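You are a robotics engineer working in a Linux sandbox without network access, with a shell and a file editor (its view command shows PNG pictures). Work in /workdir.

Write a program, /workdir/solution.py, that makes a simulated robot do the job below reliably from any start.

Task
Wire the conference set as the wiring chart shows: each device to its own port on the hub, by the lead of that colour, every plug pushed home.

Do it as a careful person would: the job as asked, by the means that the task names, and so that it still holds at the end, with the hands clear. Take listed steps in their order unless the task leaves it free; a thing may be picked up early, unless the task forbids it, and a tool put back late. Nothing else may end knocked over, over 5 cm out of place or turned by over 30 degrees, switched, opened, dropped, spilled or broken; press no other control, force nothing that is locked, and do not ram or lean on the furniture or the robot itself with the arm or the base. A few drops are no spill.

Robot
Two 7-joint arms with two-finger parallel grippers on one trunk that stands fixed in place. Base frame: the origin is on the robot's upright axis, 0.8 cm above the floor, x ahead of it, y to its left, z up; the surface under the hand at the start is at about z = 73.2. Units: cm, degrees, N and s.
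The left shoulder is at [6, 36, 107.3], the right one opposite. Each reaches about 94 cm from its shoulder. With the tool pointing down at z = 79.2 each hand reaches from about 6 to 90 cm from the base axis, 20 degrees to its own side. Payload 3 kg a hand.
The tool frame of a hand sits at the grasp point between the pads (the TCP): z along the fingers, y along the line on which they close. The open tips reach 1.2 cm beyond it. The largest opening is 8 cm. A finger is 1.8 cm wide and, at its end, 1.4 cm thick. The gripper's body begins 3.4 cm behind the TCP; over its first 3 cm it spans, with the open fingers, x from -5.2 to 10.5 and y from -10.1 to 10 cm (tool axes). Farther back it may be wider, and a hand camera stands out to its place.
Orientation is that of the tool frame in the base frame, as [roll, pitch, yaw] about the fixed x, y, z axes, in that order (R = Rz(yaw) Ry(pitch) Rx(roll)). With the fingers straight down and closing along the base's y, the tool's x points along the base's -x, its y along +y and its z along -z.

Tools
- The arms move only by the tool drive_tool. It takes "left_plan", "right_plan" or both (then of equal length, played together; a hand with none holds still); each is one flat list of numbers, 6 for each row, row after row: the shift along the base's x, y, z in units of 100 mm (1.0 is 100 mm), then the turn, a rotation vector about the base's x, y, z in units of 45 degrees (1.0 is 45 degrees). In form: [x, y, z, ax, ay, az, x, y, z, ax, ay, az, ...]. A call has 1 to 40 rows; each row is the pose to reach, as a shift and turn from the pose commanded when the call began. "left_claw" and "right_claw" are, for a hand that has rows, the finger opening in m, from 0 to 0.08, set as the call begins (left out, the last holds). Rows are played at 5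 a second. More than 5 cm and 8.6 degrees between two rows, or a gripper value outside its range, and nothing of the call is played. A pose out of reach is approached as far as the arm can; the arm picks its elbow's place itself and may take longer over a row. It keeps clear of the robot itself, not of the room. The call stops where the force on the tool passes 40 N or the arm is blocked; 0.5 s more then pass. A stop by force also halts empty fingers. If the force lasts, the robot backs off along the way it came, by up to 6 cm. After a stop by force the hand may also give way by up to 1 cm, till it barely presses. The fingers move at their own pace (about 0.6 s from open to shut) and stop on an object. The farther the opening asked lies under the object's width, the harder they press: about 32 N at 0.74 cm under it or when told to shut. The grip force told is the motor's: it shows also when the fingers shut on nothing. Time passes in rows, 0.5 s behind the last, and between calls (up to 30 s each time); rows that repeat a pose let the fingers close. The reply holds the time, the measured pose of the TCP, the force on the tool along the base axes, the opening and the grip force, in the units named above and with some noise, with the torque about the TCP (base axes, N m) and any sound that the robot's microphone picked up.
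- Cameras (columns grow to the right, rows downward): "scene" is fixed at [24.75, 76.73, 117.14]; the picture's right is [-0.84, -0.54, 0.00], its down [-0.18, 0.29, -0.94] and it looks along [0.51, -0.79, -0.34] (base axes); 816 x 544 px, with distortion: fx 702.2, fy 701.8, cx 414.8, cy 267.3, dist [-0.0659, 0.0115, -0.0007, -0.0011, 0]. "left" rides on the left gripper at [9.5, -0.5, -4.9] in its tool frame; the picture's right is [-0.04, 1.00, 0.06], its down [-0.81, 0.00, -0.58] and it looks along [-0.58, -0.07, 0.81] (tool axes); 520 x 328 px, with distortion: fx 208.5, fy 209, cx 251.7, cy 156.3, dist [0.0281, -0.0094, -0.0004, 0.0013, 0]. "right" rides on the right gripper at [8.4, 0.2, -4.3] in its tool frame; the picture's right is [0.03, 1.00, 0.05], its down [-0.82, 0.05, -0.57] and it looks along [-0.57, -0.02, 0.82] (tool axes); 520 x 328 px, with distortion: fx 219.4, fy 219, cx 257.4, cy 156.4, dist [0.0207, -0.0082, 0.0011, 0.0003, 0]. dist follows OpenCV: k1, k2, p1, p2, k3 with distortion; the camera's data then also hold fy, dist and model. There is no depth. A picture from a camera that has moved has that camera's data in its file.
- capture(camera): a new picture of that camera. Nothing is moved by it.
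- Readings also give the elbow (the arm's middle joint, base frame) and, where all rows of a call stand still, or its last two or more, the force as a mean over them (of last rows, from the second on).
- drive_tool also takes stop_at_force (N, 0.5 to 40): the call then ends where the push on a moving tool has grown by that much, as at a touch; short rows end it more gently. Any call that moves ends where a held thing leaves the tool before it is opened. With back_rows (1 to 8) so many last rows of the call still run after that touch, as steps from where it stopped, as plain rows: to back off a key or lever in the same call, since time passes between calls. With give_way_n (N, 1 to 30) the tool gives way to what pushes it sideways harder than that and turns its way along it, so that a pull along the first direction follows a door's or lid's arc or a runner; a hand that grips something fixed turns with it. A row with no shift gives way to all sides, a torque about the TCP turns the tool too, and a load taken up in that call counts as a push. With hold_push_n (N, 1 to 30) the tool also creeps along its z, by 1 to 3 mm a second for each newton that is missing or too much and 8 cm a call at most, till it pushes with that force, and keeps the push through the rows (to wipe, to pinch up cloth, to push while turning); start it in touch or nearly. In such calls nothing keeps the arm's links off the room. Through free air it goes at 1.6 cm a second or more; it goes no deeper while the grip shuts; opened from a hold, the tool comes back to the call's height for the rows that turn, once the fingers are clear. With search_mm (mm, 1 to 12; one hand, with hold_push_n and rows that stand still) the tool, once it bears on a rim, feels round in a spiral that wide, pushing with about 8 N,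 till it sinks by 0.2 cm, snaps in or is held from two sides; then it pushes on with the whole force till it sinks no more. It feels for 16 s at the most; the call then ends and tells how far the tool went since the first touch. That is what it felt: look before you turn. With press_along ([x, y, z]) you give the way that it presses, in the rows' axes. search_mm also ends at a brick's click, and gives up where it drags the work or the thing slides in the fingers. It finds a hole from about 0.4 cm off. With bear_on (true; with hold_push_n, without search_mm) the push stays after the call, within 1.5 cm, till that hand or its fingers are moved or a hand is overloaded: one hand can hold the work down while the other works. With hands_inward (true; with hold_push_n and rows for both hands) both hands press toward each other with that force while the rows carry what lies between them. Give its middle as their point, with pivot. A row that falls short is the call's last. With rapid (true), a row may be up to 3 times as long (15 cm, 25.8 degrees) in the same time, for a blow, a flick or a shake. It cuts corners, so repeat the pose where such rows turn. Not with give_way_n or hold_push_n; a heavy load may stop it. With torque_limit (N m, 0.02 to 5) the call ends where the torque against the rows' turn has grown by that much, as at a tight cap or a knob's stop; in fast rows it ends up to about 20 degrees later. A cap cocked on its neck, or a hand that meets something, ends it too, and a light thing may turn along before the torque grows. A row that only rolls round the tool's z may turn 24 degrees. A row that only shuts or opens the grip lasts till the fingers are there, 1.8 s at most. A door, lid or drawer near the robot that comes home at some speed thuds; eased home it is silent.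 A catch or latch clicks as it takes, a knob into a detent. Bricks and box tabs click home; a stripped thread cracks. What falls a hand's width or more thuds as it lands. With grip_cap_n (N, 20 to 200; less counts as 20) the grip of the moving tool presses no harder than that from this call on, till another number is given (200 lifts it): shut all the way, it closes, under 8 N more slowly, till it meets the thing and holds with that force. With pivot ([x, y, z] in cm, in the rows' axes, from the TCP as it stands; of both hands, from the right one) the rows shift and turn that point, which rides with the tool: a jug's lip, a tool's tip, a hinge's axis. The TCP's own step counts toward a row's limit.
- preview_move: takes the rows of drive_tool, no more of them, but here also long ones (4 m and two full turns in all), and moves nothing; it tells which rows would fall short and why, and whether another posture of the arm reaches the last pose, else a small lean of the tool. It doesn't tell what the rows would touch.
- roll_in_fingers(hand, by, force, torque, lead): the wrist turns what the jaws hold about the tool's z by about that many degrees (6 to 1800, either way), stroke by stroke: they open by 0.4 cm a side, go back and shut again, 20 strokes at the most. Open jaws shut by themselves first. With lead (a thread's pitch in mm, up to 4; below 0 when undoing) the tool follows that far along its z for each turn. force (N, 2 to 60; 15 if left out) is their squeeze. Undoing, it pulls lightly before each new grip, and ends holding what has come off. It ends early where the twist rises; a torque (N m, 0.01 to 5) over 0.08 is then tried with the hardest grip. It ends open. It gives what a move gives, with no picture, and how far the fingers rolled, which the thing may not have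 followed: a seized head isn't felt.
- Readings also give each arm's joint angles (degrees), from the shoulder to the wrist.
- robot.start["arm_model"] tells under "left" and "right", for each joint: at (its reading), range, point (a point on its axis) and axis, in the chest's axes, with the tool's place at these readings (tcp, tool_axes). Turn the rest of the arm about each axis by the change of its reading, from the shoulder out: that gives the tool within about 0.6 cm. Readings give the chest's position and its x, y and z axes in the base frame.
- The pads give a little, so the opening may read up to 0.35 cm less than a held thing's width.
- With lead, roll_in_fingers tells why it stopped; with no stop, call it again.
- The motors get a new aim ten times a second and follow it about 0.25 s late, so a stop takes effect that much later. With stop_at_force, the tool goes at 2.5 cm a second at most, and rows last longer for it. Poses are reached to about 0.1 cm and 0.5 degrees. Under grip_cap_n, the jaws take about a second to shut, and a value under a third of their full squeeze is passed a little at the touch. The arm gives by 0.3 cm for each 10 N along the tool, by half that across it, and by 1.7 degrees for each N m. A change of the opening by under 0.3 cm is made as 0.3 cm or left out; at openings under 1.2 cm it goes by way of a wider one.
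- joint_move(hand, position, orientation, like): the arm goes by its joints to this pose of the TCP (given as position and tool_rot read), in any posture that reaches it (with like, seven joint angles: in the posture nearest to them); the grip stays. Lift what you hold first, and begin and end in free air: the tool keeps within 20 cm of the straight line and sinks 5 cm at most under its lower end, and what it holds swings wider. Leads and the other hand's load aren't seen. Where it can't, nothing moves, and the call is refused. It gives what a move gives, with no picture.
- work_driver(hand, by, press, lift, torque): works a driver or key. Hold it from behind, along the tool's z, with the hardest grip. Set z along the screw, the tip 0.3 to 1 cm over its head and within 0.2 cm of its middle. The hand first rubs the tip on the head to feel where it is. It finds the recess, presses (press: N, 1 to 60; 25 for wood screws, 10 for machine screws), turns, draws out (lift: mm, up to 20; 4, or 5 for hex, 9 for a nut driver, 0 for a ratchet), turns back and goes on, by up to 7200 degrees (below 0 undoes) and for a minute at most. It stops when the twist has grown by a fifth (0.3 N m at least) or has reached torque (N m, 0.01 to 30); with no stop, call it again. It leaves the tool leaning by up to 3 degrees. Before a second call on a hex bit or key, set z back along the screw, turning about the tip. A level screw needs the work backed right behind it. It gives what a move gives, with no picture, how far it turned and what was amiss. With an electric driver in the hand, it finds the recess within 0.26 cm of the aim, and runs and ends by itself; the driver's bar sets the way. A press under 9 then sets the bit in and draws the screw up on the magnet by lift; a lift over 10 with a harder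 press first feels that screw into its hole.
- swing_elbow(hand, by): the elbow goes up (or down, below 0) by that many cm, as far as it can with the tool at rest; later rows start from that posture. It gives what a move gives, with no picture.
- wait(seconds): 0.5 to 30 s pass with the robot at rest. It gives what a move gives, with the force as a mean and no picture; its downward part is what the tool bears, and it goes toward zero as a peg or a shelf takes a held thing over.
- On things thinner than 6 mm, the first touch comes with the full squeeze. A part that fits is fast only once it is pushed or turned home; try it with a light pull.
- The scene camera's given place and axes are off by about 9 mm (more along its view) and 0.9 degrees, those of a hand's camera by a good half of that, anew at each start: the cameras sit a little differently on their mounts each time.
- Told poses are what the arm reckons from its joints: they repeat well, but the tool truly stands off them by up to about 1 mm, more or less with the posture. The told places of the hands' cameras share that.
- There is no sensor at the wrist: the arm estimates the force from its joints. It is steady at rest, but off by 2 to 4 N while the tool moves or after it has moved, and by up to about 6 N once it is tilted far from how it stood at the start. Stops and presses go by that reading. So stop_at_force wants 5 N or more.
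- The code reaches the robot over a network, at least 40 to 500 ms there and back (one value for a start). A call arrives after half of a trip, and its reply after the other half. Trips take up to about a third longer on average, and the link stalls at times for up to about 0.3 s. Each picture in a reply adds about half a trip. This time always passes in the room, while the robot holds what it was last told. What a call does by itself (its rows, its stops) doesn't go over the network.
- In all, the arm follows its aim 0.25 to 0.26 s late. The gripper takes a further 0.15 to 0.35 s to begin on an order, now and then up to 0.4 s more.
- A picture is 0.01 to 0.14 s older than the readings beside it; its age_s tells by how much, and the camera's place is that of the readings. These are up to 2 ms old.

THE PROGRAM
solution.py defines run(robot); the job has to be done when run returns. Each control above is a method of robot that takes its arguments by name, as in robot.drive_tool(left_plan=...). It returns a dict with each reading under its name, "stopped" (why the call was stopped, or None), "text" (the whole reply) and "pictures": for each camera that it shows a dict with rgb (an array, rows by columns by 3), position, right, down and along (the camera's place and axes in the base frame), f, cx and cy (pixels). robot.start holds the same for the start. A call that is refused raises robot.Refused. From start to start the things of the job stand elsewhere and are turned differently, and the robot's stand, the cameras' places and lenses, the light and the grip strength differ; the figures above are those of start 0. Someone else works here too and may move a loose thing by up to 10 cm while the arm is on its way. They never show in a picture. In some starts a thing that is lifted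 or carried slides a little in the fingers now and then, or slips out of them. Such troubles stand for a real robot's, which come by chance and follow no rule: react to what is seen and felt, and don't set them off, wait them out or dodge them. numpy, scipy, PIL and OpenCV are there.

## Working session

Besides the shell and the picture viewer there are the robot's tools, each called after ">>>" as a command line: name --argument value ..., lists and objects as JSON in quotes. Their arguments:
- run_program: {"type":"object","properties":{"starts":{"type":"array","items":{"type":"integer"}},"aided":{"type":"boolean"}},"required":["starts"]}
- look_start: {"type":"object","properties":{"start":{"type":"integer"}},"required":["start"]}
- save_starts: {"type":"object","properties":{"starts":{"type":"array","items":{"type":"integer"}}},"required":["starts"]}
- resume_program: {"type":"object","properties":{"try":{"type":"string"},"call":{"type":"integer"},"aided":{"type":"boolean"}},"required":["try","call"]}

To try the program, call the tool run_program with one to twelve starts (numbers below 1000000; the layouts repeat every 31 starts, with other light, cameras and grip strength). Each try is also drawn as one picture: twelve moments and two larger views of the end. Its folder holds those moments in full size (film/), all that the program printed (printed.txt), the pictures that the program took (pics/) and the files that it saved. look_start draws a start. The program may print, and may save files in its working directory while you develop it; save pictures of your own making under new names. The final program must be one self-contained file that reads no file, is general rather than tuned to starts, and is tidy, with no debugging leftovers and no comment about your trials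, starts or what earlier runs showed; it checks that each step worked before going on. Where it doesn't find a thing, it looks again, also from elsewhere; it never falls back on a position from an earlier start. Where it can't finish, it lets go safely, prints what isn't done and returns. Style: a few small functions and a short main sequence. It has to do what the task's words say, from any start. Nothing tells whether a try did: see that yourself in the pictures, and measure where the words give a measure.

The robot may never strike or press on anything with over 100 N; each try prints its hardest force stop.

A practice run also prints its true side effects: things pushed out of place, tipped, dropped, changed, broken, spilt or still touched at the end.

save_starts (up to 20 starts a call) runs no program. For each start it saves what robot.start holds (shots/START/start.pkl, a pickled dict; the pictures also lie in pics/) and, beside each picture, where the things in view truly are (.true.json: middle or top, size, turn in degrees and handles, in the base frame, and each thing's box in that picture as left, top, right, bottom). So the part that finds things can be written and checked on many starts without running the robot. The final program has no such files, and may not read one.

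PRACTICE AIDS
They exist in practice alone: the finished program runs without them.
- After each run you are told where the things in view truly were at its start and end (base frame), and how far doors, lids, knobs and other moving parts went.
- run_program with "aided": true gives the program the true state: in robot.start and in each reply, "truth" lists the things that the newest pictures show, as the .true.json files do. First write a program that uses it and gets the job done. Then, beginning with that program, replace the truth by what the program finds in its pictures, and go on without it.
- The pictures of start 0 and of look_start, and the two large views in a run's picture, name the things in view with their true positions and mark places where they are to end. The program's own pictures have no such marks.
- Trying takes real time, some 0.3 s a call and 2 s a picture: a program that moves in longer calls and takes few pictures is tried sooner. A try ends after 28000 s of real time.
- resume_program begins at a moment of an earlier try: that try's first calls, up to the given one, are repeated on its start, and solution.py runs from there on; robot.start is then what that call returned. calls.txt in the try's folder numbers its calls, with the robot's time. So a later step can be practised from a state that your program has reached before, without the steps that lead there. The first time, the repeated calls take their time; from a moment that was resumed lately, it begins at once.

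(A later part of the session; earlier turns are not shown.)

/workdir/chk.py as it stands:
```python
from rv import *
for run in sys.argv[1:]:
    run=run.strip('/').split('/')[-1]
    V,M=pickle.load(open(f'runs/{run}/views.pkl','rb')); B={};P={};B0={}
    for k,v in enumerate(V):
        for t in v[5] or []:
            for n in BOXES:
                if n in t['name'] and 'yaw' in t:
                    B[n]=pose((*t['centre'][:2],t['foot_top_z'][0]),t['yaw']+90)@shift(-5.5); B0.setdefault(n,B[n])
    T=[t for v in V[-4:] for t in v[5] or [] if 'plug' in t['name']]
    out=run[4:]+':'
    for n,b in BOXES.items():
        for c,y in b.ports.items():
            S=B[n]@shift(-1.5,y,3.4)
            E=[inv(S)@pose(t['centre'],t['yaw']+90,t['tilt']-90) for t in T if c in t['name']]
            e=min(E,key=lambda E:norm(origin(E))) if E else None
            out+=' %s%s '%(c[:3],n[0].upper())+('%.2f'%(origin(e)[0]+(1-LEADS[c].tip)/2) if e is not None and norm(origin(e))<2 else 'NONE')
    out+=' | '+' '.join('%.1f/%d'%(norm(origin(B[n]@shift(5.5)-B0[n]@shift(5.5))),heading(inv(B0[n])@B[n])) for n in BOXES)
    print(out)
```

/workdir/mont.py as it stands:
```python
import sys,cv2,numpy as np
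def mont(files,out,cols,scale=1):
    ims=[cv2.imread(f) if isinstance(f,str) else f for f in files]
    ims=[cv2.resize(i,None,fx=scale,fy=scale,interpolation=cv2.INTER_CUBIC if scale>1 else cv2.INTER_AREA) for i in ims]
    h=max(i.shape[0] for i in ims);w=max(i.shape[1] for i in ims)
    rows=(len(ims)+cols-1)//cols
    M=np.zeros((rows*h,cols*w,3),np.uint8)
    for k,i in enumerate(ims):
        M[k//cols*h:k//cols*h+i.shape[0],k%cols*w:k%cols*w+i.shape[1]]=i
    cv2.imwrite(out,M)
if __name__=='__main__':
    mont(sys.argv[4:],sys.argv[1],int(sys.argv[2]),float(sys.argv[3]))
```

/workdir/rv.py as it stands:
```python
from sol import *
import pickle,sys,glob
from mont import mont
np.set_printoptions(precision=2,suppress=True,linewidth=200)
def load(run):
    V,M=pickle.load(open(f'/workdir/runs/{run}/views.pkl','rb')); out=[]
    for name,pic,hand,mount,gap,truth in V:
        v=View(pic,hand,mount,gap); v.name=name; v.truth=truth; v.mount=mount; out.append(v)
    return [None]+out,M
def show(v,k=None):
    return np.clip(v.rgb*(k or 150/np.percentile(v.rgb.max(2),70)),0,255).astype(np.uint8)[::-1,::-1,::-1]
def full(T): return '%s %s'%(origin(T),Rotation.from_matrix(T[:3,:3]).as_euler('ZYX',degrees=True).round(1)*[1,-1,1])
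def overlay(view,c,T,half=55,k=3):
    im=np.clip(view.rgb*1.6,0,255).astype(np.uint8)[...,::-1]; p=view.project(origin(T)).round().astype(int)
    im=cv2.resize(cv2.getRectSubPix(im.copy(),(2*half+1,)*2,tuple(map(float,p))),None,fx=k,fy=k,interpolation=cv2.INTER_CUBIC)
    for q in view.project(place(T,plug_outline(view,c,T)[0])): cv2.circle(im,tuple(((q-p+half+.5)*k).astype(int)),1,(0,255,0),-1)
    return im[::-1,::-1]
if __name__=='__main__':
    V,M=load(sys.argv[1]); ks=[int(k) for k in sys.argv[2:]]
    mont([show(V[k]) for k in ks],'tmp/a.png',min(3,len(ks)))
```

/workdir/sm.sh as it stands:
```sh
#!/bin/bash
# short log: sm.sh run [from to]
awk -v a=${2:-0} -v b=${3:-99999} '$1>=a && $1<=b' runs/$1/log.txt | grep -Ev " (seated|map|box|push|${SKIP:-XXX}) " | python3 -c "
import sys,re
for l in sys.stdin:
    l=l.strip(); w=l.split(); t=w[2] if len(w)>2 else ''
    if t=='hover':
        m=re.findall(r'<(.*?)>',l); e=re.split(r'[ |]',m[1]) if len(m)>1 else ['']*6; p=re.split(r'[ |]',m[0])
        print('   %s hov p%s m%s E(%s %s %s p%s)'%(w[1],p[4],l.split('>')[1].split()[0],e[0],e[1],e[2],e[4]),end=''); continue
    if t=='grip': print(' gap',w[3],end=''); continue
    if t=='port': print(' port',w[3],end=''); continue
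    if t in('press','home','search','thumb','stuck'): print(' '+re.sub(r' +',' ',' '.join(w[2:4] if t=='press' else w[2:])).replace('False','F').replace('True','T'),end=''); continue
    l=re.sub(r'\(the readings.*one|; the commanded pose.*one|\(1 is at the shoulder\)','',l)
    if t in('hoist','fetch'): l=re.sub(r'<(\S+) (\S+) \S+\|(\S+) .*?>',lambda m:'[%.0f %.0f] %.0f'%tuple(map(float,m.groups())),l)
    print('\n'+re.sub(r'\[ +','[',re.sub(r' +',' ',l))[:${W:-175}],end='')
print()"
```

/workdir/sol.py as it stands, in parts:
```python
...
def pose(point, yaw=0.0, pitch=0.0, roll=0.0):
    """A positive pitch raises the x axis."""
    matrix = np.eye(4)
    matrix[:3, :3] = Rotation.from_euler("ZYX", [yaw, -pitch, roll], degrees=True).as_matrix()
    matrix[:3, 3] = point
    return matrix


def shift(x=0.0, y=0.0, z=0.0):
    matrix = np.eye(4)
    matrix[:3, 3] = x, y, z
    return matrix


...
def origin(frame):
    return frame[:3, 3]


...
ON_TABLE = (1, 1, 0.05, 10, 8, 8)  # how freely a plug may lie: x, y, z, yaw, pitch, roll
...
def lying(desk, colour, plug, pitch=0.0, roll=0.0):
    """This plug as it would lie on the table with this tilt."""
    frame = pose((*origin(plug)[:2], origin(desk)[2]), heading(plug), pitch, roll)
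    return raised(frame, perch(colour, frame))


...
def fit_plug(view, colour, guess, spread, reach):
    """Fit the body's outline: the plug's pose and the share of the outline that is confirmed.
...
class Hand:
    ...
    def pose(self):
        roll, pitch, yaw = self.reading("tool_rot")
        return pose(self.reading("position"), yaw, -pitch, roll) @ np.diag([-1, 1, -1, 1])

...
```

>>> run_program --starts '[49,50,51,55,56,57,71,110,104,76]' --aided true

```text
start 49: the program ran to its end; ended at 1614 s after 1074 calls; force stops 0; side effects: none; picture: runs/033_start49/film.png
truly, at the start (base frame, cm): yellow lead middle [73.9, -6.3, 75.0]; yellow plug middle [67.2, 10.1, 75.4], turned 16.0 degrees; yellow plug middle [76.7, -23.9, 75.4], turned -164.0 degrees; black lead middle [58.5, 29.0, 75.0]; black plug middle [55.8, 46.4, 75.4], turned 2.0 degrees; black plug middle [57.0, 11.5, 75.4], turned -178.0 degrees; red lead middle [62.0, 43.3, 75.0]; red plug middle [56.8, 60.1, 75.3], turned 10.0 degrees; red plug middle [63.1, 25.8, 75.3], turned -170.0 degrees; blue lead middle [67.3, -7.6, 75.0]; blue plug middle [62.5, 9.3, 75.3], turned 9.0 degrees; blue plug middle [67.9, -25.1, 75.3], turned -171.0 degrees; network box middle [72.8, 38.2, 77.9], turned -77.0 degrees; power unit middle [69.0, 49.5, 77.9], turned -79.0 degrees; conference hub middle [75.3, 19.4, 78.1], turned -73.0 degrees
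truly, at the end (base frame, cm): yellow lead middle [60.3, 27.2, 76.3]; yellow plug middle [67.8, 37.0, 78.2], turned -77.0 degrees; yellow plug middle [71.4, 21.3, 78.2], turned -77.0 degrees; black lead middle [59.8, 35.7, 76.1]; black plug middle [70.0, 26.6, 78.1], turned -79.0 degrees; black plug middle [65.1, 48.5, 78.1], turned -76.0 degrees; red lead middle [70.1, -4.6, 76.6]; red plug middle [79.9, -16.7, 78.2], turned -78.0 degrees; red plug middle [73.6, 10.7, 78.1], turned -75.0 degrees; blue lead middle [65.9, 4.5, 76.2]; blue plug middle [72.5, 16.0, 78.1], turned -77.0 degrees; blue plug middle [76.7, -2.9, 78.1], turned -77.0 degrees; power unit middle [72.0, 50.1, 77.9], turned -77.0 degrees; network box middle [74.6, 38.6, 77.9], turned -77.0 degrees
setback: the blue plug missed its socket in the speaker box
setback: the red plug missed its socket in the hub box

start 50: the program ran to its end; ended at 1464 s after 789 calls; force stops 2, the hardest at 40 N; side effects: none; picture: runs/033_start50/film.png
truly, at the start (base frame, cm): yellow lead middle [71.9, -22.3, 75.2]; yellow plug middle [74.2, -4.7, 75.5], turned -10.0 degrees; yellow plug middle [68.1, -39.4, 75.5], turned 170.0 degrees; black lead middle [67.7, 23.8, 75.1]; black plug middle [69.9, 41.3, 75.5], turned -14.0 degrees; black plug middle [61.5, 7.3, 75.5], turned 166.0 degrees; red lead middle [73.9, 17.8, 75.1]; red plug middle [74.1, 35.4, 75.4], turned -7.0 degrees; red plug middle [69.6, 0.8, 75.4], turned 173.0 degrees; blue lead middle [61.9, -24.6, 75.1]; blue plug middle [62.3, -7.0, 75.4], turned -8.0 degrees; blue plug middle [57.4, -41.5, 75.4], turned 172.0 degrees; camera stand middle [77.3, -36.1, 82.1], turned -104.0 degrees; speakerphone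 middle [79.4, -22.3, 77.9], turned -109.0 degrees; network box middle [84.9, 16.7, 78.0], turned -101.0 degrees; power unit middle [88.1, 36.0, 78.0], turned -102.0 degrees
truly, at the end (base frame, cm): yellow lead middle [68.9, 11.4, 76.5]; yellow plug middle [80.0, 17.5, 78.2], turned -99.0 degrees; yellow plug middle [77.5, 2.1, 78.3], turned -100.0 degrees; black lead middle [74.7, 23.3, 77.1]; black plug middle [83.1, 36.8, 78.3], turned -99.0 degrees; black plug middle [78.2, 7.6, 78.2], turned -102.0 degrees; red lead middle [66.0, -20.9, 76.6]; red plug middle [70.9, -35.1, 78.2], turned -100.0 degrees; red plug middle [75.4, -8.6, 78.3], turned -95.0 degrees; blue lead middle [65.8, -10.8, 76.3]; blue plug middle [76.3, -3.1, 78.2], turned -100.0 degrees; blue plug middle [73.1, -21.5, 78.2], turned -100.0 degrees; camera stand middle [78.0, -36.3, 82.1], turned -100.0 degrees; speakerphone middle [80.3, -22.7, 77.9], turned -100.0 degrees; power unit middle [90.1, 35.6, 78.0], turned -100.0 degrees

start 51: the program ran to its end; ended at 1479 s after 839 calls; force stops 0; side effects: none; picture: runs/033_start51/film.png
truly, at the start (base frame, cm): yellow lead middle [69.5, -38.3, 75.2]; yellow plug middle [70.3, -20.6, 75.6], turned -7.0 degrees; yellow plug middle [66.2, -55.6, 75.6], turned 173.0 degrees; black lead middle [67.7, 16.0, 75.2]; black plug middle [69.6, 33.5, 75.5], turned -13.0 degrees; black plug middle [61.7, -0.5, 75.5], turned 167.0 degrees; red lead middle [78.5, 10.9, 75.2]; red plug middle [79.8, 28.4, 75.5], turned -11.0 degrees; red plug middle [73.2, -5.8, 75.5], turned 169.0 degrees; blue lead middle [66.4, -24.3, 75.2]; blue plug middle [69.5, -6.9, 75.5], turned -12.0 degrees; blue plug middle [62.2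, -41.0, 75.5], turned 168.0 degrees; camera stand middle [76.9, -44.8, 82.1], turned -87.0 degrees; speakerphone middle [81.0, -31.7, 77.9], turned -101.0 degrees; network box middle [87.2, 8.6, 78.0], turned -107.0 degrees; power unit middle [89.5, 22.5, 78.0], turned -85.0 degrees
truly, at the end (base frame, cm): yellow lead middle [71.0, 2.2, 76.4]; yellow plug middle [81.9, 9.4, 78.3], turned -99.0 degrees; yellow plug middle [78.7, -8.0, 78.3], turned -102.0 degrees; black lead middle [75.4, 11.8, 76.6]; black plug middle [84.8, 23.7, 78.2], turned -101.0 degrees; black plug middle [79.7, -2.7, 78.3], turned -102.0 degrees; red lead middle [66.6, -30.4, 76.9]; red plug middle [76.5, -18.6, 78.4], turned -101.0 degrees; red plug middle [70.9, -44.4, 78.3], turned -93.0 degrees; blue lead middle [66.5, -19.9, 76.5]; blue plug middle [77.5, -13.3, 78.3], turned -101.0 degrees; blue plug middle [74.2, -30.3, 78.3], turned -101.0 degrees; camera stand middle [77.9, -44.8, 82.1], turned -94.0 degrees; speakerphone middle [81.1, -31.7, 77.9], turned -101.0 degrees
not done: the yellow lead is not pushed home in the network box

start 55: the program ran to its end; ended at 1303 s after 717 calls; force stops 0; side effects: none; picture: runs/033_start55/film.png
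truly, at the start (base frame, cm): yellow lead middle [74.4, -8.5, 74.8]; yellow plug middle [69.1, 8.5, 75.2], turned 11.0 degrees; yellow plug middle [75.7, -26.2, 75.2], turned -169.0 degrees; black lead middle [56.8, 23.1, 74.8]; black plug middle [54.3, 40.6, 75.1], turned 1.0 degrees; black plug middle [55.1, 5.6, 75.1], turned -179.0 degrees; red lead middle [66.3, 32.6, 74.8]; red plug middle [64.0, 50.1, 75.1], turned 1.0 degrees; red plug middle [64.5, 15.2, 75.1], turned -179.0 degrees; blue lead middle [65.9, -14.8, 74.8]; blue plug middle [61.4, 2.2, 75.1], turned 8.0 degrees; blue plug middle [66.3, -32.4, 75.1], turned -172.0 degrees; power unit middle [74.3, 47.1, 77.6], turned -84.0 degrees; camera stand middle [86.3, -20.1, 81.7], turned -82.0 degrees; speakerphone middle [84.4, -6.7, 77.5], turned -82.0 degrees; network box middle [78.6, 33.4, 77.6], turned -82.0 degrees
truly, at the end (base frame, cm): yellow lead middle [64.5, 22.3, 76.0]; yellow plug middle [74.5, 14.7, 77.9], turned -83.0 degrees; yellow plug middle [71.9, 32.4, 77.9], turned -81.0 degrees; black lead middle [64.5, 32.2, 76.3]; black plug middle [69.6, 46.4, 77.9], turned -81.0 degrees; black plug middle [73.4, 20.0, 77.9], turned -83.0 degrees; red lead middle [69.8, -9.7, 76.3]; red plug middle [79.3, -21.0, 77.9], turned -83.0 degrees; red plug middle [75.7, 3.9, 77.9], turned -79.0 degrees; blue lead middle [67.8, -0.6, 75.8]; blue plug middle [77.4, -7.6, 77.9], turned -82.0 degrees; blue plug middle [75.0, 9.2, 77.9], turned -80.0 degrees; power unit middle [76.7, 47.4, 77.6], turned -82.0 degrees; network box middle [78.7, 33.4, 77.6], turned -82.0 degrees; camera stand middle [86.4, -20.0, 81.7], turned -82.0 degrees

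start 56: the program ran to its end; ended at 1774 s after 858 calls; force stops 0; side effects: none; picture: runs/033_start56/film.png
truly, at the start (base frame, cm): yellow lead middle [70.2, -19.9, 74.9]; yellow plug middle [69.6, -2.1, 75.2], turned -5.0 degrees; yellow plug middle [66.6, -37.2, 75.2], turned 175.0 degrees; black lead middle [67.6, 29.4, 74.8]; black plug middle [65.9, 46.9, 75.2], turned -1.0 degrees; black plug middle [65.1, 12.0, 75.2], turned 179.0 degrees; red lead middle [73.2, 30.0, 74.8]; red plug middle [72.9, 47.6, 75.1], turned -7.0 degrees; red plug middle [69.6, 12.8, 75.1], turned 175.0 degrees; blue lead middle [62.4, -12.8, 74.8]; blue plug middle [56.7, 3.9, 75.1], turned 12.0 degrees; blue plug middle [64.0, -30.2, 75.1], turned -168.0 degrees; camera stand middle [78.5, -27.7, 81.8], turned -91.0 degrees; speakerphone middle [80.5, -15.0, 77.6], turned -87.0 degrees
truly, at the end (base frame, cm): yellow lead middle [67.8, 17.2, 76.0]; yellow plug middle [76.1, 8.3, 78.0], turned -96.0 degrees; yellow plug middle [77.1, 24.9, 78.0], turned -93.0 degrees; black lead middle [70.5, 28.0, 76.3]; black plug middle [77.9, 41.5, 78.0], turned -93.0 degrees; black plug middle [76.2, 13.7, 77.9], turned -95.0 degrees; red lead middle [66.8, -14.5, 76.5]; red plug middle [73.9, -27.3, 78.0], turned -93.0 degrees; red plug middle [75.4, -2.5, 78.0], turned -92.0 degrees; blue lead middle [66.6, -5.6, 75.9]; blue plug middle [74.7, -14.5, 78.0], turned -93.0 degrees; blue plug middle [75.6, 2.8, 78.0], turned -91.0 degrees; camera stand middle [81.0, -27.7, 81.8], turned -93.0 degrees; power unit middle [84.9, 41.1, 77.7], turned -93.0 degrees

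start 57: the program ran to its end; ended at 1600 s after 769 calls; force stops 0; side effects: none; picture: runs/033_start57/film.png
truly, at the start (base frame, cm): yellow lead middle [68.2, -29.9, 74.8]; yellow plug middle [71.6, -12.4, 75.2], turned -18.0 degrees; yellow plug middle [60.8, -46.0, 75.2], turned 162.0 degrees; black lead middle [67.6, 8.6, 74.8]; black plug middle [65.6, 26.1, 75.2], turned 0.0 degrees; black plug middle [65.5, -8.8, 75.2], turned 180.0 degrees; red lead middle [80.2, 17.2, 74.8]; red plug middle [81.5, 34.8, 75.1], turned -9.0 degrees; red plug middle [76.1, 0.3, 75.1], turned 171.0 degrees; blue lead middle [57.6, -25.2, 74.8]; blue plug middle [60.0, -7.7, 75.1], turned -14.0 degrees; blue plug middle [51.2, -41.5, 75.1], turned 166.0 degrees; camera stand middle [76.5, -40.0, 81.8], turned -98.0 degrees; speakerphone middle [79.8, -26.6, 77.6], turned -101.0 degrees; conference hub middle [83.5, -7.0, 77.9], turned -102.0 degrees; network box middle [88.0, 11.9, 77.7], turned -104.0 degrees
truly, at the end (base frame, cm): yellow lead middle [71.5, 6.7, 76.0]; yellow plug middle [78.5, -3.3, 78.0], turned -103.0 degrees; yellow plug middle [81.9, 13.1, 78.0], turned -101.0 degrees; black lead middle [74.5, 14.8, 76.9]; black plug middle [79.3, 2.0, 77.9], turned -104.0 degrees; black plug middle [84.6, 27.3, 77.9], turned -99.0 degrees; red lead middle [65.9, -24.8, 76.2]; red plug middle [76.0, -14.0, 78.0], turned -99.0 degrees; red plug middle [71.0, -38.7, 77.9], turned -101.0 degrees; blue lead middle [66.4, -15.1, 76.0]; blue plug middle [77.2, -8.6, 77.9], turned -102.0 degrees; blue plug middle [73.7, -25.3, 77.9], turned -101.0 degrees; camera stand middle [77.9, -40.2, 81.8], turned -102.0 degrees; speakerphone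 middle [80.7, -26.8, 77.6], turned -102.0 degrees; power unit middle [91.6, 25.9, 77.7], turned -102.0 degrees

start 71: the program ran to its end; ended at 1656 s after 1164 calls; force stops 1, the hardest at 40 N; side effects: none; picture: runs/033_start71/film.png
truly, at the start (base frame, cm): yellow lead middle [58.4, -1.7, 74.6]; yellow plug middle [54.0, 15.6, 75.0], turned 8.0 degrees; yellow plug middle [58.7, -19.4, 75.0], turned -172.0 degrees; black lead middle [62.8, 36.4, 74.6]; black plug middle [59.0, 53.6, 75.0], turned 6.0 degrees; black plug middle [62.4, 18.8, 75.0], turned -174.0 degrees; red lead middle [67.2, 40.8, 74.6]; red plug middle [62.6, 57.8, 74.9], turned 9.0 degrees; red plug middle [67.8, 23.3, 74.9], turned -171.0 degrees; blue lead middle [71.2, -2.2, 74.6]; blue plug middle [71.8, 15.3, 74.9], turned -9.0 degrees; blue plug middle [66.5, -19.2, 74.9], turned 171.0 degrees; camera stand middle [82.2, -21.7, 81.6], turned -95.0 degrees; speakerphone middle [80.6, -5.7, 77.4], turned -83.0 degrees; conference hub middle [80.7, 17.3, 77.7], turned -89.0 degrees; network box middle [78.2, 38.3, 77.5], turned -88.0 degrees
truly, at the end (base frame, cm): yellow lead middle [64.3, 28.2, 76.0]; yellow plug middle [73.1, 38.0, 77.8], turned -87.0 degrees; yellow plug middle [74.1, 19.6, 77.7], turned -87.0 degrees; black lead middle [66.0, 38.1, 76.1]; black plug middle [72.2, 52.0, 77.7], turned -86.0 degrees; black plug middle [73.6, 25.0, 77.7], turned -88.0 degrees; red lead middle [70.4, -8.0, 76.9]; red plug middle [76.2, -22.3, 77.8], turned -87.0 degrees; red plug middle [74.6, 8.7, 77.8], turned -86.0 degrees; blue lead middle [66.4, 3.7, 75.7]; blue plug middle [75.3, -5.7, 77.7], turned -90.0 degrees; blue plug middle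 [74.2, 14.1, 77.7], turned -84.0 degrees; power unit middle [79.2, 52.4, 77.5], turned -87.0 degrees; network box middle [80.0, 38.4, 77.5], turned -87.0 degrees; camera stand middle [83.3, -21.9, 81.6], turned -87.0 degrees
setback: the right hand fell short

start 110: the program ran to its end; ended at 1393 s after 744 calls; force stops 0; side effects: none; picture: runs/033_start110/film.png
truly, at the start (base frame, cm): yellow lead middle [63.9, 5.8, 73.5]; yellow plug middle [55.4, 21.4, 73.9], turned 22.0 degrees; yellow plug middle [68.5, -11.4, 73.9], turned -158.0 degrees; black lead middle [61.1, 51.0, 73.6]; black plug middle [66.8, 67.9, 73.8], turned -7.0 degrees; black plug middle [62.4, 33.2, 73.8], turned 173.0 degrees; red lead middle [59.5, 39.1, 73.5]; red plug middle [50.9, 54.4, 73.8], turned 23.0 degrees; red plug middle [64.4, 22.2, 73.8], turned -157.0 degrees; blue lead middle [64.4, -4.5, 73.6]; blue plug middle [61.2, 12.7, 73.9], turned 5.0 degrees; blue plug middle [62.9, -22.1, 73.8], turned -177.0 degrees; speakerphone middle [80.2, 1.5, 76.2], turned -88.0 degrees; camera stand middle [80.9, -13.0, 80.4], turned -85.0 degrees; network box middle [76.4, 40.9, 76.3], turned -86.0 degrees
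truly, at the end (base frame, cm): yellow lead middle [62.3, 31.3, 74.8]; yellow plug middle [71.2, 40.5, 76.6], turned -85.0 degrees; yellow plug middle [72.7, 23.9, 76.6], turned -85.0 degrees; black lead middle [63.7, 43.6, 75.0]; black plug middle [69.5, 58.9, 76.6], turned -85.0 degrees; black plug middle [71.9, 29.3, 76.6], turned -88.0 degrees; red lead middle [67.1, -0.8, 75.7]; red plug middle [75.5, -13.4, 76.6], turned 95.0 degrees; red plug middle [73.3, 13.1, 76.6], turned 95.0 degrees; blue lead middle [64.3, 8.9, 74.8]; blue plug middle [72.9, 18.5, 76.6], turned -86.0 degrees; blue plug middle [74.4, 0.9, 76.6], turned -85.0 degrees; power unit middle [76.6, 59.5, 76.3], turned -85.0 degrees; network box middle [78.1, 41.0, 76.3], turned -85.0 degrees
setback: the left hand fell short

start 104: the program ran to its end; ended at 1554 s after 846 calls; force stops 0; side effects: none; picture: runs/033_start104/film.png
truly, at the start (base frame, cm): yellow lead middle [64.0, -26.9, 73.8]; yellow plug middle [65.8, -9.5, 74.2], turned -11.0 degrees; yellow plug middle [57.5, -43.0, 74.2], turned 163.0 degrees; black lead middle [74.0, 27.0, 73.8]; black plug middle [80.0, 43.1, 74.1], turned -24.0 degrees; black plug middle [65.6, 11.8, 74.1], turned 164.0 degrees; red lead middle [73.8, 15.5, 73.8]; red plug middle [76.2, 32.6, 74.1], turned -13.0 degrees; red plug middle [67.4, -0.6, 74.1], turned 165.0 degrees; blue lead middle [69.7, -17.4, 73.8]; blue plug middle [73.3, 0.0, 74.1], turned -24.0 degrees; blue plug middle [62.2, -33.2, 74.1], turned 160.0 degrees; network box middle [83.3, 12.9, 76.6], turned -102.0 degrees; power unit middle [88.6, 27.4, 76.6], turned -105.0 degrees; conference hub middle [81.2, -7.1, 76.8], turned -100.0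 degrees; speakerphone middle [77.1, -26.3, 76.5], turned -103.0 degrees
truly, at the end (base frame, cm): yellow lead middle [67.3, 5.4, 76.5]; yellow plug middle [75.6, -3.1, 76.9], turned -104.0 degrees; yellow plug middle [79.0, 13.4, 77.0], turned -98.0 degrees; black lead middle [72.4, 16.8, 75.3]; black plug middle [82.0, 28.6, 76.9], turned -101.0 degrees; black plug middle [76.5, 2.2, 76.9], turned -103.0 degrees; red lead middle [63.1, -24.8, 75.4]; red plug middle [68.4, -38.6, 76.9], turned -102.0 degrees; red plug middle [73.3, -13.8, 76.9], turned -97.0 degrees; blue lead middle [64.3, -15.3, 74.9]; blue plug middle [71.1, -25.1, 76.9], turned -102.0 degrees; blue plug middle [74.5, -8.4, 76.9], turned -101.0 degrees; camera stand middle [75.3, -40.0, 80.7], turned -101.0 degrees; speakerphone middle [78.0, -26.6, 76.5], turned -101.0 degrees; power unit middle [88.9, 27.2, 76.6], turned -101.0 degrees; desk calendar middle [100.5, -57.7, 80.0], turned -74.0 degrees

start 76: the program ran to its end; ended at 1425 s after 764 calls; force stops 0; side effects: none; picture: runs/033_start76/film.png
truly, at the start (base frame, cm): yellow lead middle [67.9, -32.6, 73.7]; yellow plug middle [69.9, -14.9, 74.1], turned -13.0 degrees; yellow plug middle [61.8, -49.2, 74.1], turned 167.0 degrees; black lead middle [65.8, 15.5, 73.7]; black plug middle [66.8, 33.1, 74.1], turned -10.0 degrees; black plug middle [60.8, -1.3, 74.1], turned 170.0 degrees; red lead middle [75.2, 17.1, 73.7]; red plug middle [78.5, 34.4, 74.0], turned -18.0 degrees; red plug middle [68.0, 1.1, 74.0], turned 162.0 degrees; blue lead middle [58.5, -28.6, 73.7]; blue plug middle [61.1, -11.2, 74.0], turned -15.0 degrees; blue plug middle [51.9, -44.8, 74.0], turned 165.0 degrees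; network box middle [85.2, 8.3, 76.6], turned -108.0 degrees; power unit middle [88.4, 23.5, 76.6], turned -97.0 degrees; conference hub middle [80.3, -11.3, 76.8], turned -109.0 degrees
truly, at the end (base frame, cm): yellow lead middle [69.6, 3.1, 74.9]; yellow plug middle [76.3, -7.6, 76.9], turned -104.0 degrees; yellow plug middle [79.9, 9.3, 76.9], turned -101.0 degrees; black lead middle [73.6, 12.6, 75.2]; black plug middle [83.0, 24.7, 76.8], turned -102.0 degrees; black plug middle [77.3, -2.3, 76.8], turned -103.0 degrees; red lead middle [63.7, -29.7, 75.2]; red plug middle [67.7, -44.6, 76.8], turned -111.0 degrees; red plug middle [73.7, -18.2, 76.9], turned -98.0 degrees; blue lead middle [64.1, -19.3, 75.0]; blue plug middle [75.0, -12.8, 76.8], turned -102.0 degrees; blue plug middle [71.3, -29.7, 76.8], turned -102.0 degrees; camera stand middle [74.5, -46.9, 80.7], turned -108.0 degrees; speakerphone middle [78.3, -31.2, 76.5], turned -102.0 degrees; desk calendar middle [96.5, -69.7, 80.0], turned -110.0 degrees; power unit middle [89.9, 23.2, 76.6], turned -102.0 degrees
```

```bash
cd /workdir; python3 chk.py runs/033_*; grep -h -B6 -A3 "thumb" runs/033_start51/log.txt | cut -c1-190; grep -B4 -A3 "fell short" runs/033_start{71,110}/log.txt | cut -c1-260
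```

```text
start104: blaH -0.09 yelH -0.12 bluH 0.01 redH -0.13 yelN -0.04 blaP -0.04 bluS -0.01 redC 0.01 | 0.7/0 2.6/2 0.4/4 0.9/2 2.1/-13
start110: blaH -0.12 yelH 0.06 bluH -0.01 redH -0.08 yelN -0.07 blaP -0.13 bluS 0.02 redC -0.08 | 0.1/0 1.7/0 2.3/3 1.2/3 1.7/0
start49: blaH -0.04 yelH -0.02 bluH 0.06 redH -0.06 yelN -0.14 blaP -0.08 bluS -0.03 redC -0.01 | 3.5/-3 1.8/0 3.1/2 1.6/0 2.0/9
start50: blaH -0.13 yelH -0.01 bluH -0.09 redH -0.02 yelN -0.06 blaP -0.10 bluS -0.25 redC -0.15 | 0.1/0 1.9/0 2.0/2 1.0/9 0.7/4
start51: blaH 0.00 yelH -0.12 bluH -0.08 redH -0.05 yelN -0.39 blaP -0.14 bluS 0.01 redC 0.04 | 3.5/0 1.9/6 2.3/-15 0.1/0 1.0/-7
start55: blaH -0.25 yelH -0.04 bluH -0.11 redH -0.16 yelN -0.02 blaP -0.17 bluS -0.11 redC -0.12 | 1.3/-2 0.1/0 2.4/1 0.1/0 0.1/0
start56: blaH -0.14 yelH -0.10 bluH -0.11 redH -0.04 yelN -0.06 blaP -0.01 bluS 0.03 redC -0.06 | 1.6/3 1.5/3 2.6/5 1.2/-6 2.5/-2
start57: blaH -0.24 yelH -0.07 bluH -0.04 redH -0.09 yelN -0.07 blaP -0.14 bluS -0.11 redC -0.01 | 1.3/0 0.7/2 1.7/5 0.9/-1 1.4/-4
start71: blaH -0.18 yelH -0.11 bluH -0.10 redH 0.01 yelN -0.06 blaP -0.01 bluS -0.06 redC -0.06 | 0.5/2 1.8/1 2.0/-5 1.8/-3 1.1/7
start76: blaH -0.04 yelH -0.07 bluH -0.06 redH -0.21 yelN -0.09 blaP -0.06 bluS -0.11 redC -0.13 | 2.2/7 1.6/6 1.5/-5 0.1/0 0.5/3
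 960 #96 stuck True
 978 #96 press 1.27 [-18.9   4.8   1.9] False
 995 #96 search [-1.25 -0.24  0.05] False
 995 #96 home [-1.25 -0.24  0.05] 7.87 False
1002 #96 stuck True
1027 #96 EVENT [] stopped in row 4 (left hand): the held thing left the tool; the commanded pose is now the measured one <20.89 20.53 3.55|0.1 14.3 0.5>
1027 #96 thumb [-4.3  0.4 -0.4] 0.74 False
1047 #100 map 13
1047 #100 seated yellow network [-0.33 -0.25] 1.00 [-0.34 -0.32] 1.00
1047 #100 loose blu [11 -1] 53 blu [ 11 -34] -44 red [ 7 -2] 87 red [  6 -36] -98
runs/033_start71/log.txt-1119 #104 hoist blue <13.72 -35.74 0.55|-101.4 -0.0 0.0> to <9.00 -2.00 0.55|90.0 -0.0 0.0> right 1.45
runs/033_start71/log.txt-1129 #105 hover blue <13.62 -35.79 0.63|-101.5 -4.7 -0.7> 0.91 right 1.45 ERR <0.05 -0.00 0.07|-0.0 -4.7 -0.7>
runs/033_start71/log.txt-1136 #105 grip 1.61 <13.64 -35.51 1.47|-101.1 14.1 -0.1> [ 1.  -0.5  0.4]
runs/033_start71/log.txt-1161 #105 EVENT ['(row 10: joint 1 at its end (1 is at the shoulder); short by 0.7 cm and 1.0 degrees)'] None <9.04 -4.21 12.53|89.8 19.3 0.2>
runs/033_start71/log.txt:1161 #105 SETBACK the right hand fell short
runs/033_start71/log.txt-1175 #105 unwind right [ 96. -83. -76. 113. -78. 100.  32.]
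runs/033_start71/log.txt-1180 #105 unwound [-70.  14.  59. 119. -15.  54.  -3.] None
runs/033_start71/log.txt-1196 #109 map 15
--
runs/033_start110/log.txt- 322 #38 hoist red <4.65 34.96 0.55|107.9 -0.0 0.0> to <7.00 -44.00 0.55|-90.0 -0.0 0.0> left 1.45
runs/033_start110/log.txt- 332 #39 hover red <4.70 34.96 0.67|107.8 -5.4 -0.7> 0.94 left 1.45 ERR <-0.13 -0.03 0.08|-0.2 -5.4 -0.7>
runs/033_start110/log.txt- 340 #39 grip 1.62 <4.83 34.73 1.44|107.9 13.7 -0.1> [-0.2  1.  -2.4]
runs/033_start110/log.txt- 362 #39 EVENT ['(row 19: joint 1 at its end (1 is at the shoulder); short by 1.2 cm and 1.0 degrees)'] None <7.00 -34.76 25.12|-89.8 26.7 0.2>
runs/033_start110/log.txt: 363 #39 SETBACK the left hand fell short
runs/033_start110/log.txt- 376 #39 EVENT ['heard: thud'] None <5.35 18.21 10.95|60.0 16.9 -0.2>
runs/033_start110/log.txt- 382 #39 unwind left [ 89. -80. -82.  98. -80.  96.   8.]
runs/033_start110/log.txt- 388 #39 unwound [-67.  25.  40. 103. -19.  58. -18.] None
```

```bash
cd /workdir && awk '$1>=780 && $1<=1030' runs/033_start51/log.txt | cut -c1-200; grep -n "seated yellow" runs/033_start51/log.txt | cut -c1-120; SKIP="loose|unwind" ./sm.sh 033_start49 900 1700; cat chk.py
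```

```text
 817 #83 map 10
 817 #83 loose yel [9 4] -93 yel [ 8 38] 88 blu [11 -1] 51 blu [ 11 -34] -42 red [ 7 -2] 86 red [  6 -36] -98
 817 #83 fetch yellow <9.31 3.61 0.65|-93.1 -0.0 0.0> to <14.50 6.61 0.65|-13.1 -0.0 0.0> left 1.45 [0. 0.]
 828 #84 hover yellow <9.35 3.89 1.01|-93.6 -12.9 -5.1> 0.96 left 1.45 ERR <-0.36 0.07 0.35|-3.6 -9.9 -4.9>
 835 #84 grip 1.43 <9.41 4.09 1.40|-93.6 8.7 -0.1> [-1.  -1.  -0.1]
 861 #88 map 11
 861 #88 loose yel [15  6] -32 yel [ 8 38] 81 blu [11 -1] 52 blu [ 11 -34] -42 red [ 7 -2] 87 red [  6 -36] -97
 870 #89 hover yellow <15.40 6.36 0.78|-35.7 -6.5 0.0> 0.93 right 1.45 ERR <-0.05 0.01 0.14|0.3 -3.5 0.0>
 877 #89 grip 1.43 <15.22 6.42 1.46|-35.6 14.3 -0.0> [ 1.9  0.9 -1.5]
 881 #90 port hub <25.28 0.16 0.01|-0.0 -0.0 0.0> 0.98 ERR <-0.03 0.12 0.08|-0.0 -0.0 0.0>
 896 #90 press 0.02 [-11.1  -0.7   2. ] True
 896 #90 home [-0.02 -0.01  0.  ] 10.76 True
 917 #94 map 12
 917 #94 loose yel [ 8 33] 81 blu [11 -1] 52 blu [ 11 -34] -42 red [ 7 -2] 86 red [  6 -36] -98
 925 #95 hover yellow <8.45 32.99 1.00|79.3 -12.7 -4.8> 0.97 left 1.45 ERR <-0.27 0.03 0.37|-3.7 -12.7 -4.8>
 932 #95 grip 1.40 <8.46 32.77 1.47|79.5 9.0 -0.1> [ 0.8 -0.4 -0.2]
 938 #96 port network <25.37 20.79 -0.11|-0.0 -0.0 0.0> 0.96 ERR <0.01 0.05 -0.04|-0.0 -0.0 0.0>
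 950 #96 press 0.96 [-19.7   5.2   2.2] False
 953 #96 home [-0.9   0.14 -0.05] 34.12 False
 960 #96 stuck True
 978 #96 press 1.27 [-18.9   4.8   1.9] False
 995 #96 search [-1.25 -0.24  0.05] False
 995 #96 home [-1.25 -0.24  0.05] 7.87 False
1002 #96 stuck True
1027 #96 EVENT [] stopped in row 4 (left hand): the held thing left the tool; the commanded pose is now the measured one <20.89 20.53 3.55|0.1 14.3 0.5>
1027 #96 thumb [-4.3  0.4 -0.4] 0.74 False
90:1047 #100 seated yellow network [-0.33 -0.25] 1.00 [-0.34 -0.32] 1.00
96:1117 #105 seated yellow network [-0.3  -0.22] 1.00 [-0.32 -0.34] 0.96
104:1171 #111 seated yellow network [-0.23 -0.21] 1.00 [-0.33 -0.34] 0.96
112:1228 #117 seated yellow network [-0.29 -0.24] 1.00 [-0.32 -0.31] 0.96
118:1290 #122 seated yellow network [-0.31 -0.21] 1.00 [-0.39 -0.35] 0.96
124:1357 #127 seated yellow network [-0.25 -0.24] 1.00 [-0.31 -0.31] 0.96
132:1417 #133 seated yellow network [-0.25 -0.22] 0.96 [-0.3  -0.35] 0.96
140:1475 #139 seated yellow network [-0.26 -0.24] 1.00 [-0.27 -0.33] 0.96
   #87 hov p0.5 m0.84 E(0.11 -0.03 0.07 p0.5) gap 1.62
963 #91 hoist red [6 -16] -95 to [5 4] -100 left 1.45   #92 hov p-7.0 m0.93 E(0.09 0.01 0.11 p-4.0) gap 1.62
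1030 #96 fetch blue [9 -7] 101 to [14 -8] 21 right 1.45 [-0. -0.]   #97 hov p-5.5 m0.95 E(-0.10 0.04 0.17 p-5.5) gap 1.62   #102 hov p-4.0 m0.90 E(-0.04 -0.02 0.19 p-4.0) gap 1.62 port hub press 0.07 home [-0.07 -0. -0. ] 13.60 T   #108 hov p-2.4 m0.86 E(0.10 0.05 0.12 p-2.4) gap 1.62 port speaker press 0.58 home [-0.07 -0.01 -0.13] 31.53 F stuck F
1183 #109 SETBACK the blue plug missed its socket in the speaker box   #118 hov p-0.8 m0.88 E(0.02 -0.03 0.07 p-0.8) gap 1.62 port speaker press 0.04 home [-0.03 -0.02 -0.01] 11.46 T
1307 #123 hoist red [5 4] -100 to [7 -38] -90 left 1.45   #124 hov p-5.3 m0.87 E(0.09 0.02 0.08 p-2.3) gap 1.62   #129 hov p-7.0 m0.93 E(-0.19 0.03 0.21 p-7.0) gap 1.62 port hub press 0.79 search [-0.75 -0.36 0.06] F home [-0.75 -0.36 0.06] 1.48 F stuck F
1418 #130 SETBACK the red plug missed its socket in the hub box   #139 hov p1.4 m0.81 E(0.14 -0.01 0.10 p1.4) gap 1.62 port hub press 0.49 home [0.25 0.08 0.09] 25.08 T   #145 hov p-7.8 m0.92 E(-0.12 0.02 0.13 p-5.8) gap 1.62 port camera press 0.11 home [-0.1 -0.05 0.03] 8.24 T
1610 #150 loose
from rv import *
for run in sys.argv[1:]:
    run=run.strip('/').split('/')[-1]
    V,M=pickle.load(open(f'runs/{run}/views.pkl','rb')); B={};P={};B0={}
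    for k,v in enumerate(V):
        for t in v[5] or []:
            for n in BOXES:
                if n in t['name'] and 'yaw' in t:
                    B[n]=pose((*t['centre'][:2],t['foot_top_z'][0]),t['yaw']+90)@shift(-5.5); B0.setdefault(n,B[n])
    T=[t for v in V[-4:] for t in v[5] or [] if 'plug' in t['name']]
    out=run[4:]+':'
    for n,b in BOXES.items():
        for c,y in b.ports.items():
            S=B[n]@shift(-1.5,y,3.4)
            E=[inv(S)@pose(t['centre'],t['yaw']+90,t['tilt']-90) for t in T if c in t['name']]
            e=min(E,key=lambda E:norm(origin(E))) if E else None
            out+=' %s%s '%(c[:3],n[0].upper())+('%.2f'%(origin(e)[0]+(1-LEADS[c].tip)/2) if e is not None and norm(origin(e))<2 else 'NONE')
    out+=' | '+' '.join('%.1f/%d'%(norm(origin(B[n]@shift(5.5)-B0[n]@shift(5.5))),heading(inv(B0[n])@B[n])) for n in BOXES)
    print(out)
```

```bash
cd /workdir && cat rv.py; grep -h "hover" runs/033_start51/log.txt | cut -c1-150
```

```text
from sol import *
import pickle,sys,glob
from mont import mont
np.set_printoptions(precision=2,suppress=True,linewidth=200)
def load(run):
    V,M=pickle.load(open(f'/workdir/runs/{run}/views.pkl','rb')); out=[]
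    for name,pic,hand,mount,gap,truth in V:
        v=View(pic,hand,mount,gap); v.name=name; v.truth=truth; v.mount=mount; out.append(v)
    return [None]+out,M
def show(v,k=None):
    return np.clip(v.rgb*(k or 150/np.percentile(v.rgb.max(2),70)),0,255).astype(np.uint8)[::-1,::-1,::-1]
def full(T): return '%s %s'%(origin(T),Rotation.from_matrix(T[:3,:3]).as_euler('ZYX',degrees=True).round(1)*[1,-1,1])
def overlay(view,c,T,half=55,k=3):
    im=np.clip(view.rgb*1.6,0,255).astype(np.uint8)[...,::-1]; p=view.project(origin(T)).round().astype(int)
    im=cv2.resize(cv2.getRectSubPix(im.copy(),(2*half+1,)*2,tuple(map(float,p))),None,fx=k,fy=k,interpolation=cv2.INTER_CUBIC)
    for q in view.project(place(T,plug_outline(view,c,T)[0])): cv2.circle(im,tuple(((q-p+half+.5)*k).astype(int)),1,(0,255,0),-1)
    return im[::-1,::-1]
if __name__=='__main__':
    V,M=load(sys.argv[1]); ks=[int(k) for k in sys.argv[2:]]
    mont([show(V[k]) for k in ks],'tmp/a.png',min(3,len(ks)))
 361 #43 hover red <15.67 37.59 0.84|46.3 -8.8 -6.8> 0.92 left 1.45 ERR <-0.32 0.14 0.31|-2.7 -8.8 -6.8>
 427 #48 hover red <10.87 15.39 0.76|87.8 -5.6 5.6> 0.95 right 1.95 ERR <0.13 -0.02 0.02|-1.2 -7.6 5.5>
 493 #53 hover black <5.69 7.09 0.59|-91.0 -0.0 9.8> 0.91 left 1.45 ERR <-0.11 -0.04 0.06|-0.0 -0.0 9.8>
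 536 #58 hover black <14.69 9.63 0.61|-31.7 -0.8 -3.7> 0.79 right 1.45 ERR <0.01 -0.00 0.08|-0.7 -0.8 -3.7>
 592 #64 hover black <7.22 38.36 0.60|88.7 0.3 13.8> 0.94 left 1.45 ERR <0.03 -0.05 0.07|-0.3 0.3 13.8>
 692 #74 hover yellow <20.67 -46.03 0.79|-84.0 -6.3 0.4> 0.90 right 1.45 ERR <-0.06 0.03 0.16|2.0 -6.3 0.4>
 759 #79 hover yellow <4.90 23.84 0.96|98.8 -11.4 -4.4> 0.93 left 1.45 ERR <-0.16 -0.00 0.32|-2.2 -9.4 -4.3>
 828 #84 hover yellow <9.35 3.89 1.01|-93.6 -12.9 -5.1> 0.96 left 1.45 ERR <-0.36 0.07 0.35|-3.6 -9.9 -4.9>
 870 #89 hover yellow <15.40 6.36 0.78|-35.7 -6.5 0.0> 0.93 right 1.45 ERR <-0.05 0.01 0.14|0.3 -3.5 0.0>
 925 #95 hover yellow <8.45 32.99 1.00|79.3 -12.7 -4.8> 0.97 left 1.45 ERR <-0.27 0.03 0.37|-3.7 -12.7 -4.8>
1059 #101 hover red <6.90 -2.00 0.81|85.8 -8.8 -4.8> 0.90 left 1.45 ERR <-0.20 0.02 0.28|-1.2 -8.8 -4.8>
1125 #106 hover blue <11.59 -0.45 0.68|67.2 -5.9 -1.0> 0.91 right 1.45 ERR <0.04 0.01 0.15|0.2 -5.9 -1.0>
1182 #112 hover blue <10.90 -32.34 0.58|-76.6 -1.8 -0.9> 0.93 right 1.45 ERR <0.04 0.07 0.05|0.4 -1.8 -0.9>
1237 #118 hover red <7.13 3.63 0.78|-91.2 -10.6 -0.7> 0.80 left 1.45 ERR <-0.20 0.00 0.14|0.8 -6.6 -0.8>
1300 #123 hover red <8.11 16.67 0.67|78.0 -6.3 0.6> 0.96 right 1.45 ERR <0.02 -0.06 0.15|0.0 -4.3 0.6>
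1368 #128 hover red <7.21 -3.38 0.56|91.8 -1.0 -0.5> 0.84 right 1.45 ERR <0.40 -0.00 -0.03|0.8 4.0 -0.5>
1429 #134 hover red <8.61 -38.28 0.63|-84.4 -3.3 -1.3> 0.86 right 1.45 ERR <-0.07 -0.01 0.10|0.6 -3.3 -1.3>
```

```bash
cd /workdir && cat > c14.py <<'EOF'
from rv import *
V,M=load('033_start51'); desk=M[0][2]; ims=[]
for k in (84,95):
    v=V[k]; P=[pose(t['centre'],t['yaw']+90,t['tilt']-90)@shift((1-1.3)/2) for t in v.truth if 'yellow plug' in t['name']]
    G=min(P,key=lambda G:norm(origin(G-v.hand)))
    F,m=fit_plug(v,'yellow',lying(desk,'yellow',G,-8),ON_TABLE,.5)
    ims+=[overlay(v,'yellow',G,35,5),overlay(v,'yellow',F,35,5)]
mont(ims,'tmp/a.png',4)
mont([show(V[k]) for k in (95,96)],'tmp/b.png',2)
EOF
python3 c14.py
```

```text
(no output)
```

View /workdir/tmp/a.png

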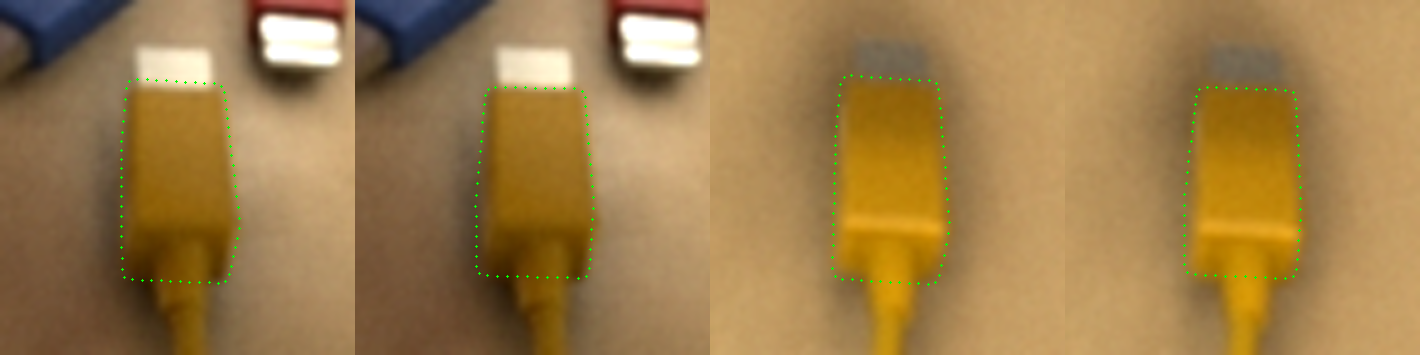

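View /workdir/tmp/b.png

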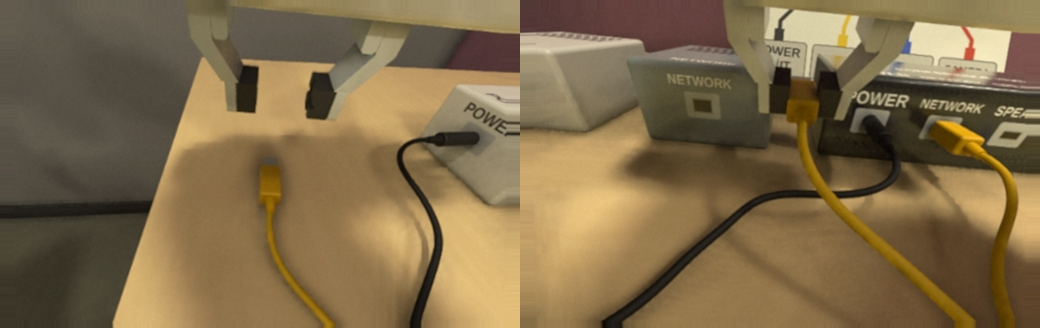

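```bash
cd /workdir && cat > c15.py <<'EOF'
import re,glob,numpy as np
np.set_printoptions(precision=1,suppress=True,linewidth=200)
R=[]
for f in sorted(glob.glob('runs/0*/log.txt')):
    if int(f[5:8])<18: continue
    for l in open(f):
        w=l.split()
        if len(w)>3 and w[2]=='hover' and 'ERR' in l:
            m=[list(map(float,re.split(r'[ |]',x))) for x in re.findall(r'<(.*?)>',l)]
            if abs(m[1][3])<20: R.append((w[3],m[0][4],m[0][4]-m[1][4],m[1][0],m[0][5]))
for c in ('black','yellow','usb'):
    A=np.array([r[1:] for r in R if r[0]==c or c=='usb' and r[0] in('red','blue')])
    print(c,len(A))
    for lo,hi in ((0,20),(-3,0),(-6,-3),(-8,-6),(-10,-8),(-12,-10),(-15,-12),(-20,-15),(-60,-20)):
        s=A[(A[:,0]>lo)&(A[:,0]<=hi)]
        if len(s): print('  ',lo,hi,len(s),'true',np.percentile(s[:,1],[0,10,50,90,100]) if len(s)>14 else np.sort(s[:,1]).round(),'xerr %.2f'%s[:,2].mean())
EOF
python3 c15.py
```

```text
black 105
   0 20 84 true [-1.  0.  0.  0.  0.] xerr 0.10
   -3 0 20 true [-1. -1.  0.  0.  0.] xerr 0.07
   -6 -3 1 true [-9.] xerr 0.19
yellow 142
   0 20 1 true [0.] xerr 0.30
   -3 0 5 true [-2.  0.  0.  0.  0.] xerr 0.02
   -6 -3 47 true [-3. -2.  0.  0.  1.] xerr 0.04
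   -8 -6 49 true [-4.  -2.2  0.   0.   0. ] xerr -0.01
   -10 -8 21 true [-6.  -5.9  0.   0.   0. ] xerr -0.00
   -12 -10 10 true [-9. -8. -8. -8. -8. -5. -3. -2.  0.  0.] xerr -0.04
   -15 -12 8 true [-14. -10.  -8.  -3.  -1.  -1.  -1.   0.] xerr 0.88
   -20 -15 1 true [-1.] xerr 2.11
usb 339
   0 20 15 true [-6.  -4.2  0.   0.   0. ] xerr 0.19
   -3 0 73 true [-25.   -4.8   0.    0.    2. ] xerr 0.13
   -6 -3 163 true [-43.5  -1.    0.    0.    2. ] xerr 0.03
   -8 -6 56 true [-3. -3. -2.  0.  0.] xerr -0.01
   -10 -8 21 true [-11.  -4.  -3.   0.   0.] xerr -0.02
   -12 -10 4 true [-7. -6. -5. -4.] xerr -0.07
   -15 -12 1 true [-34.] xerr 0.30
   -20 -15 4 true [-15. -13.   0.   0.] xerr 0.00
   -60 -20 2 true [-25. -19.] xerr -0.06
```

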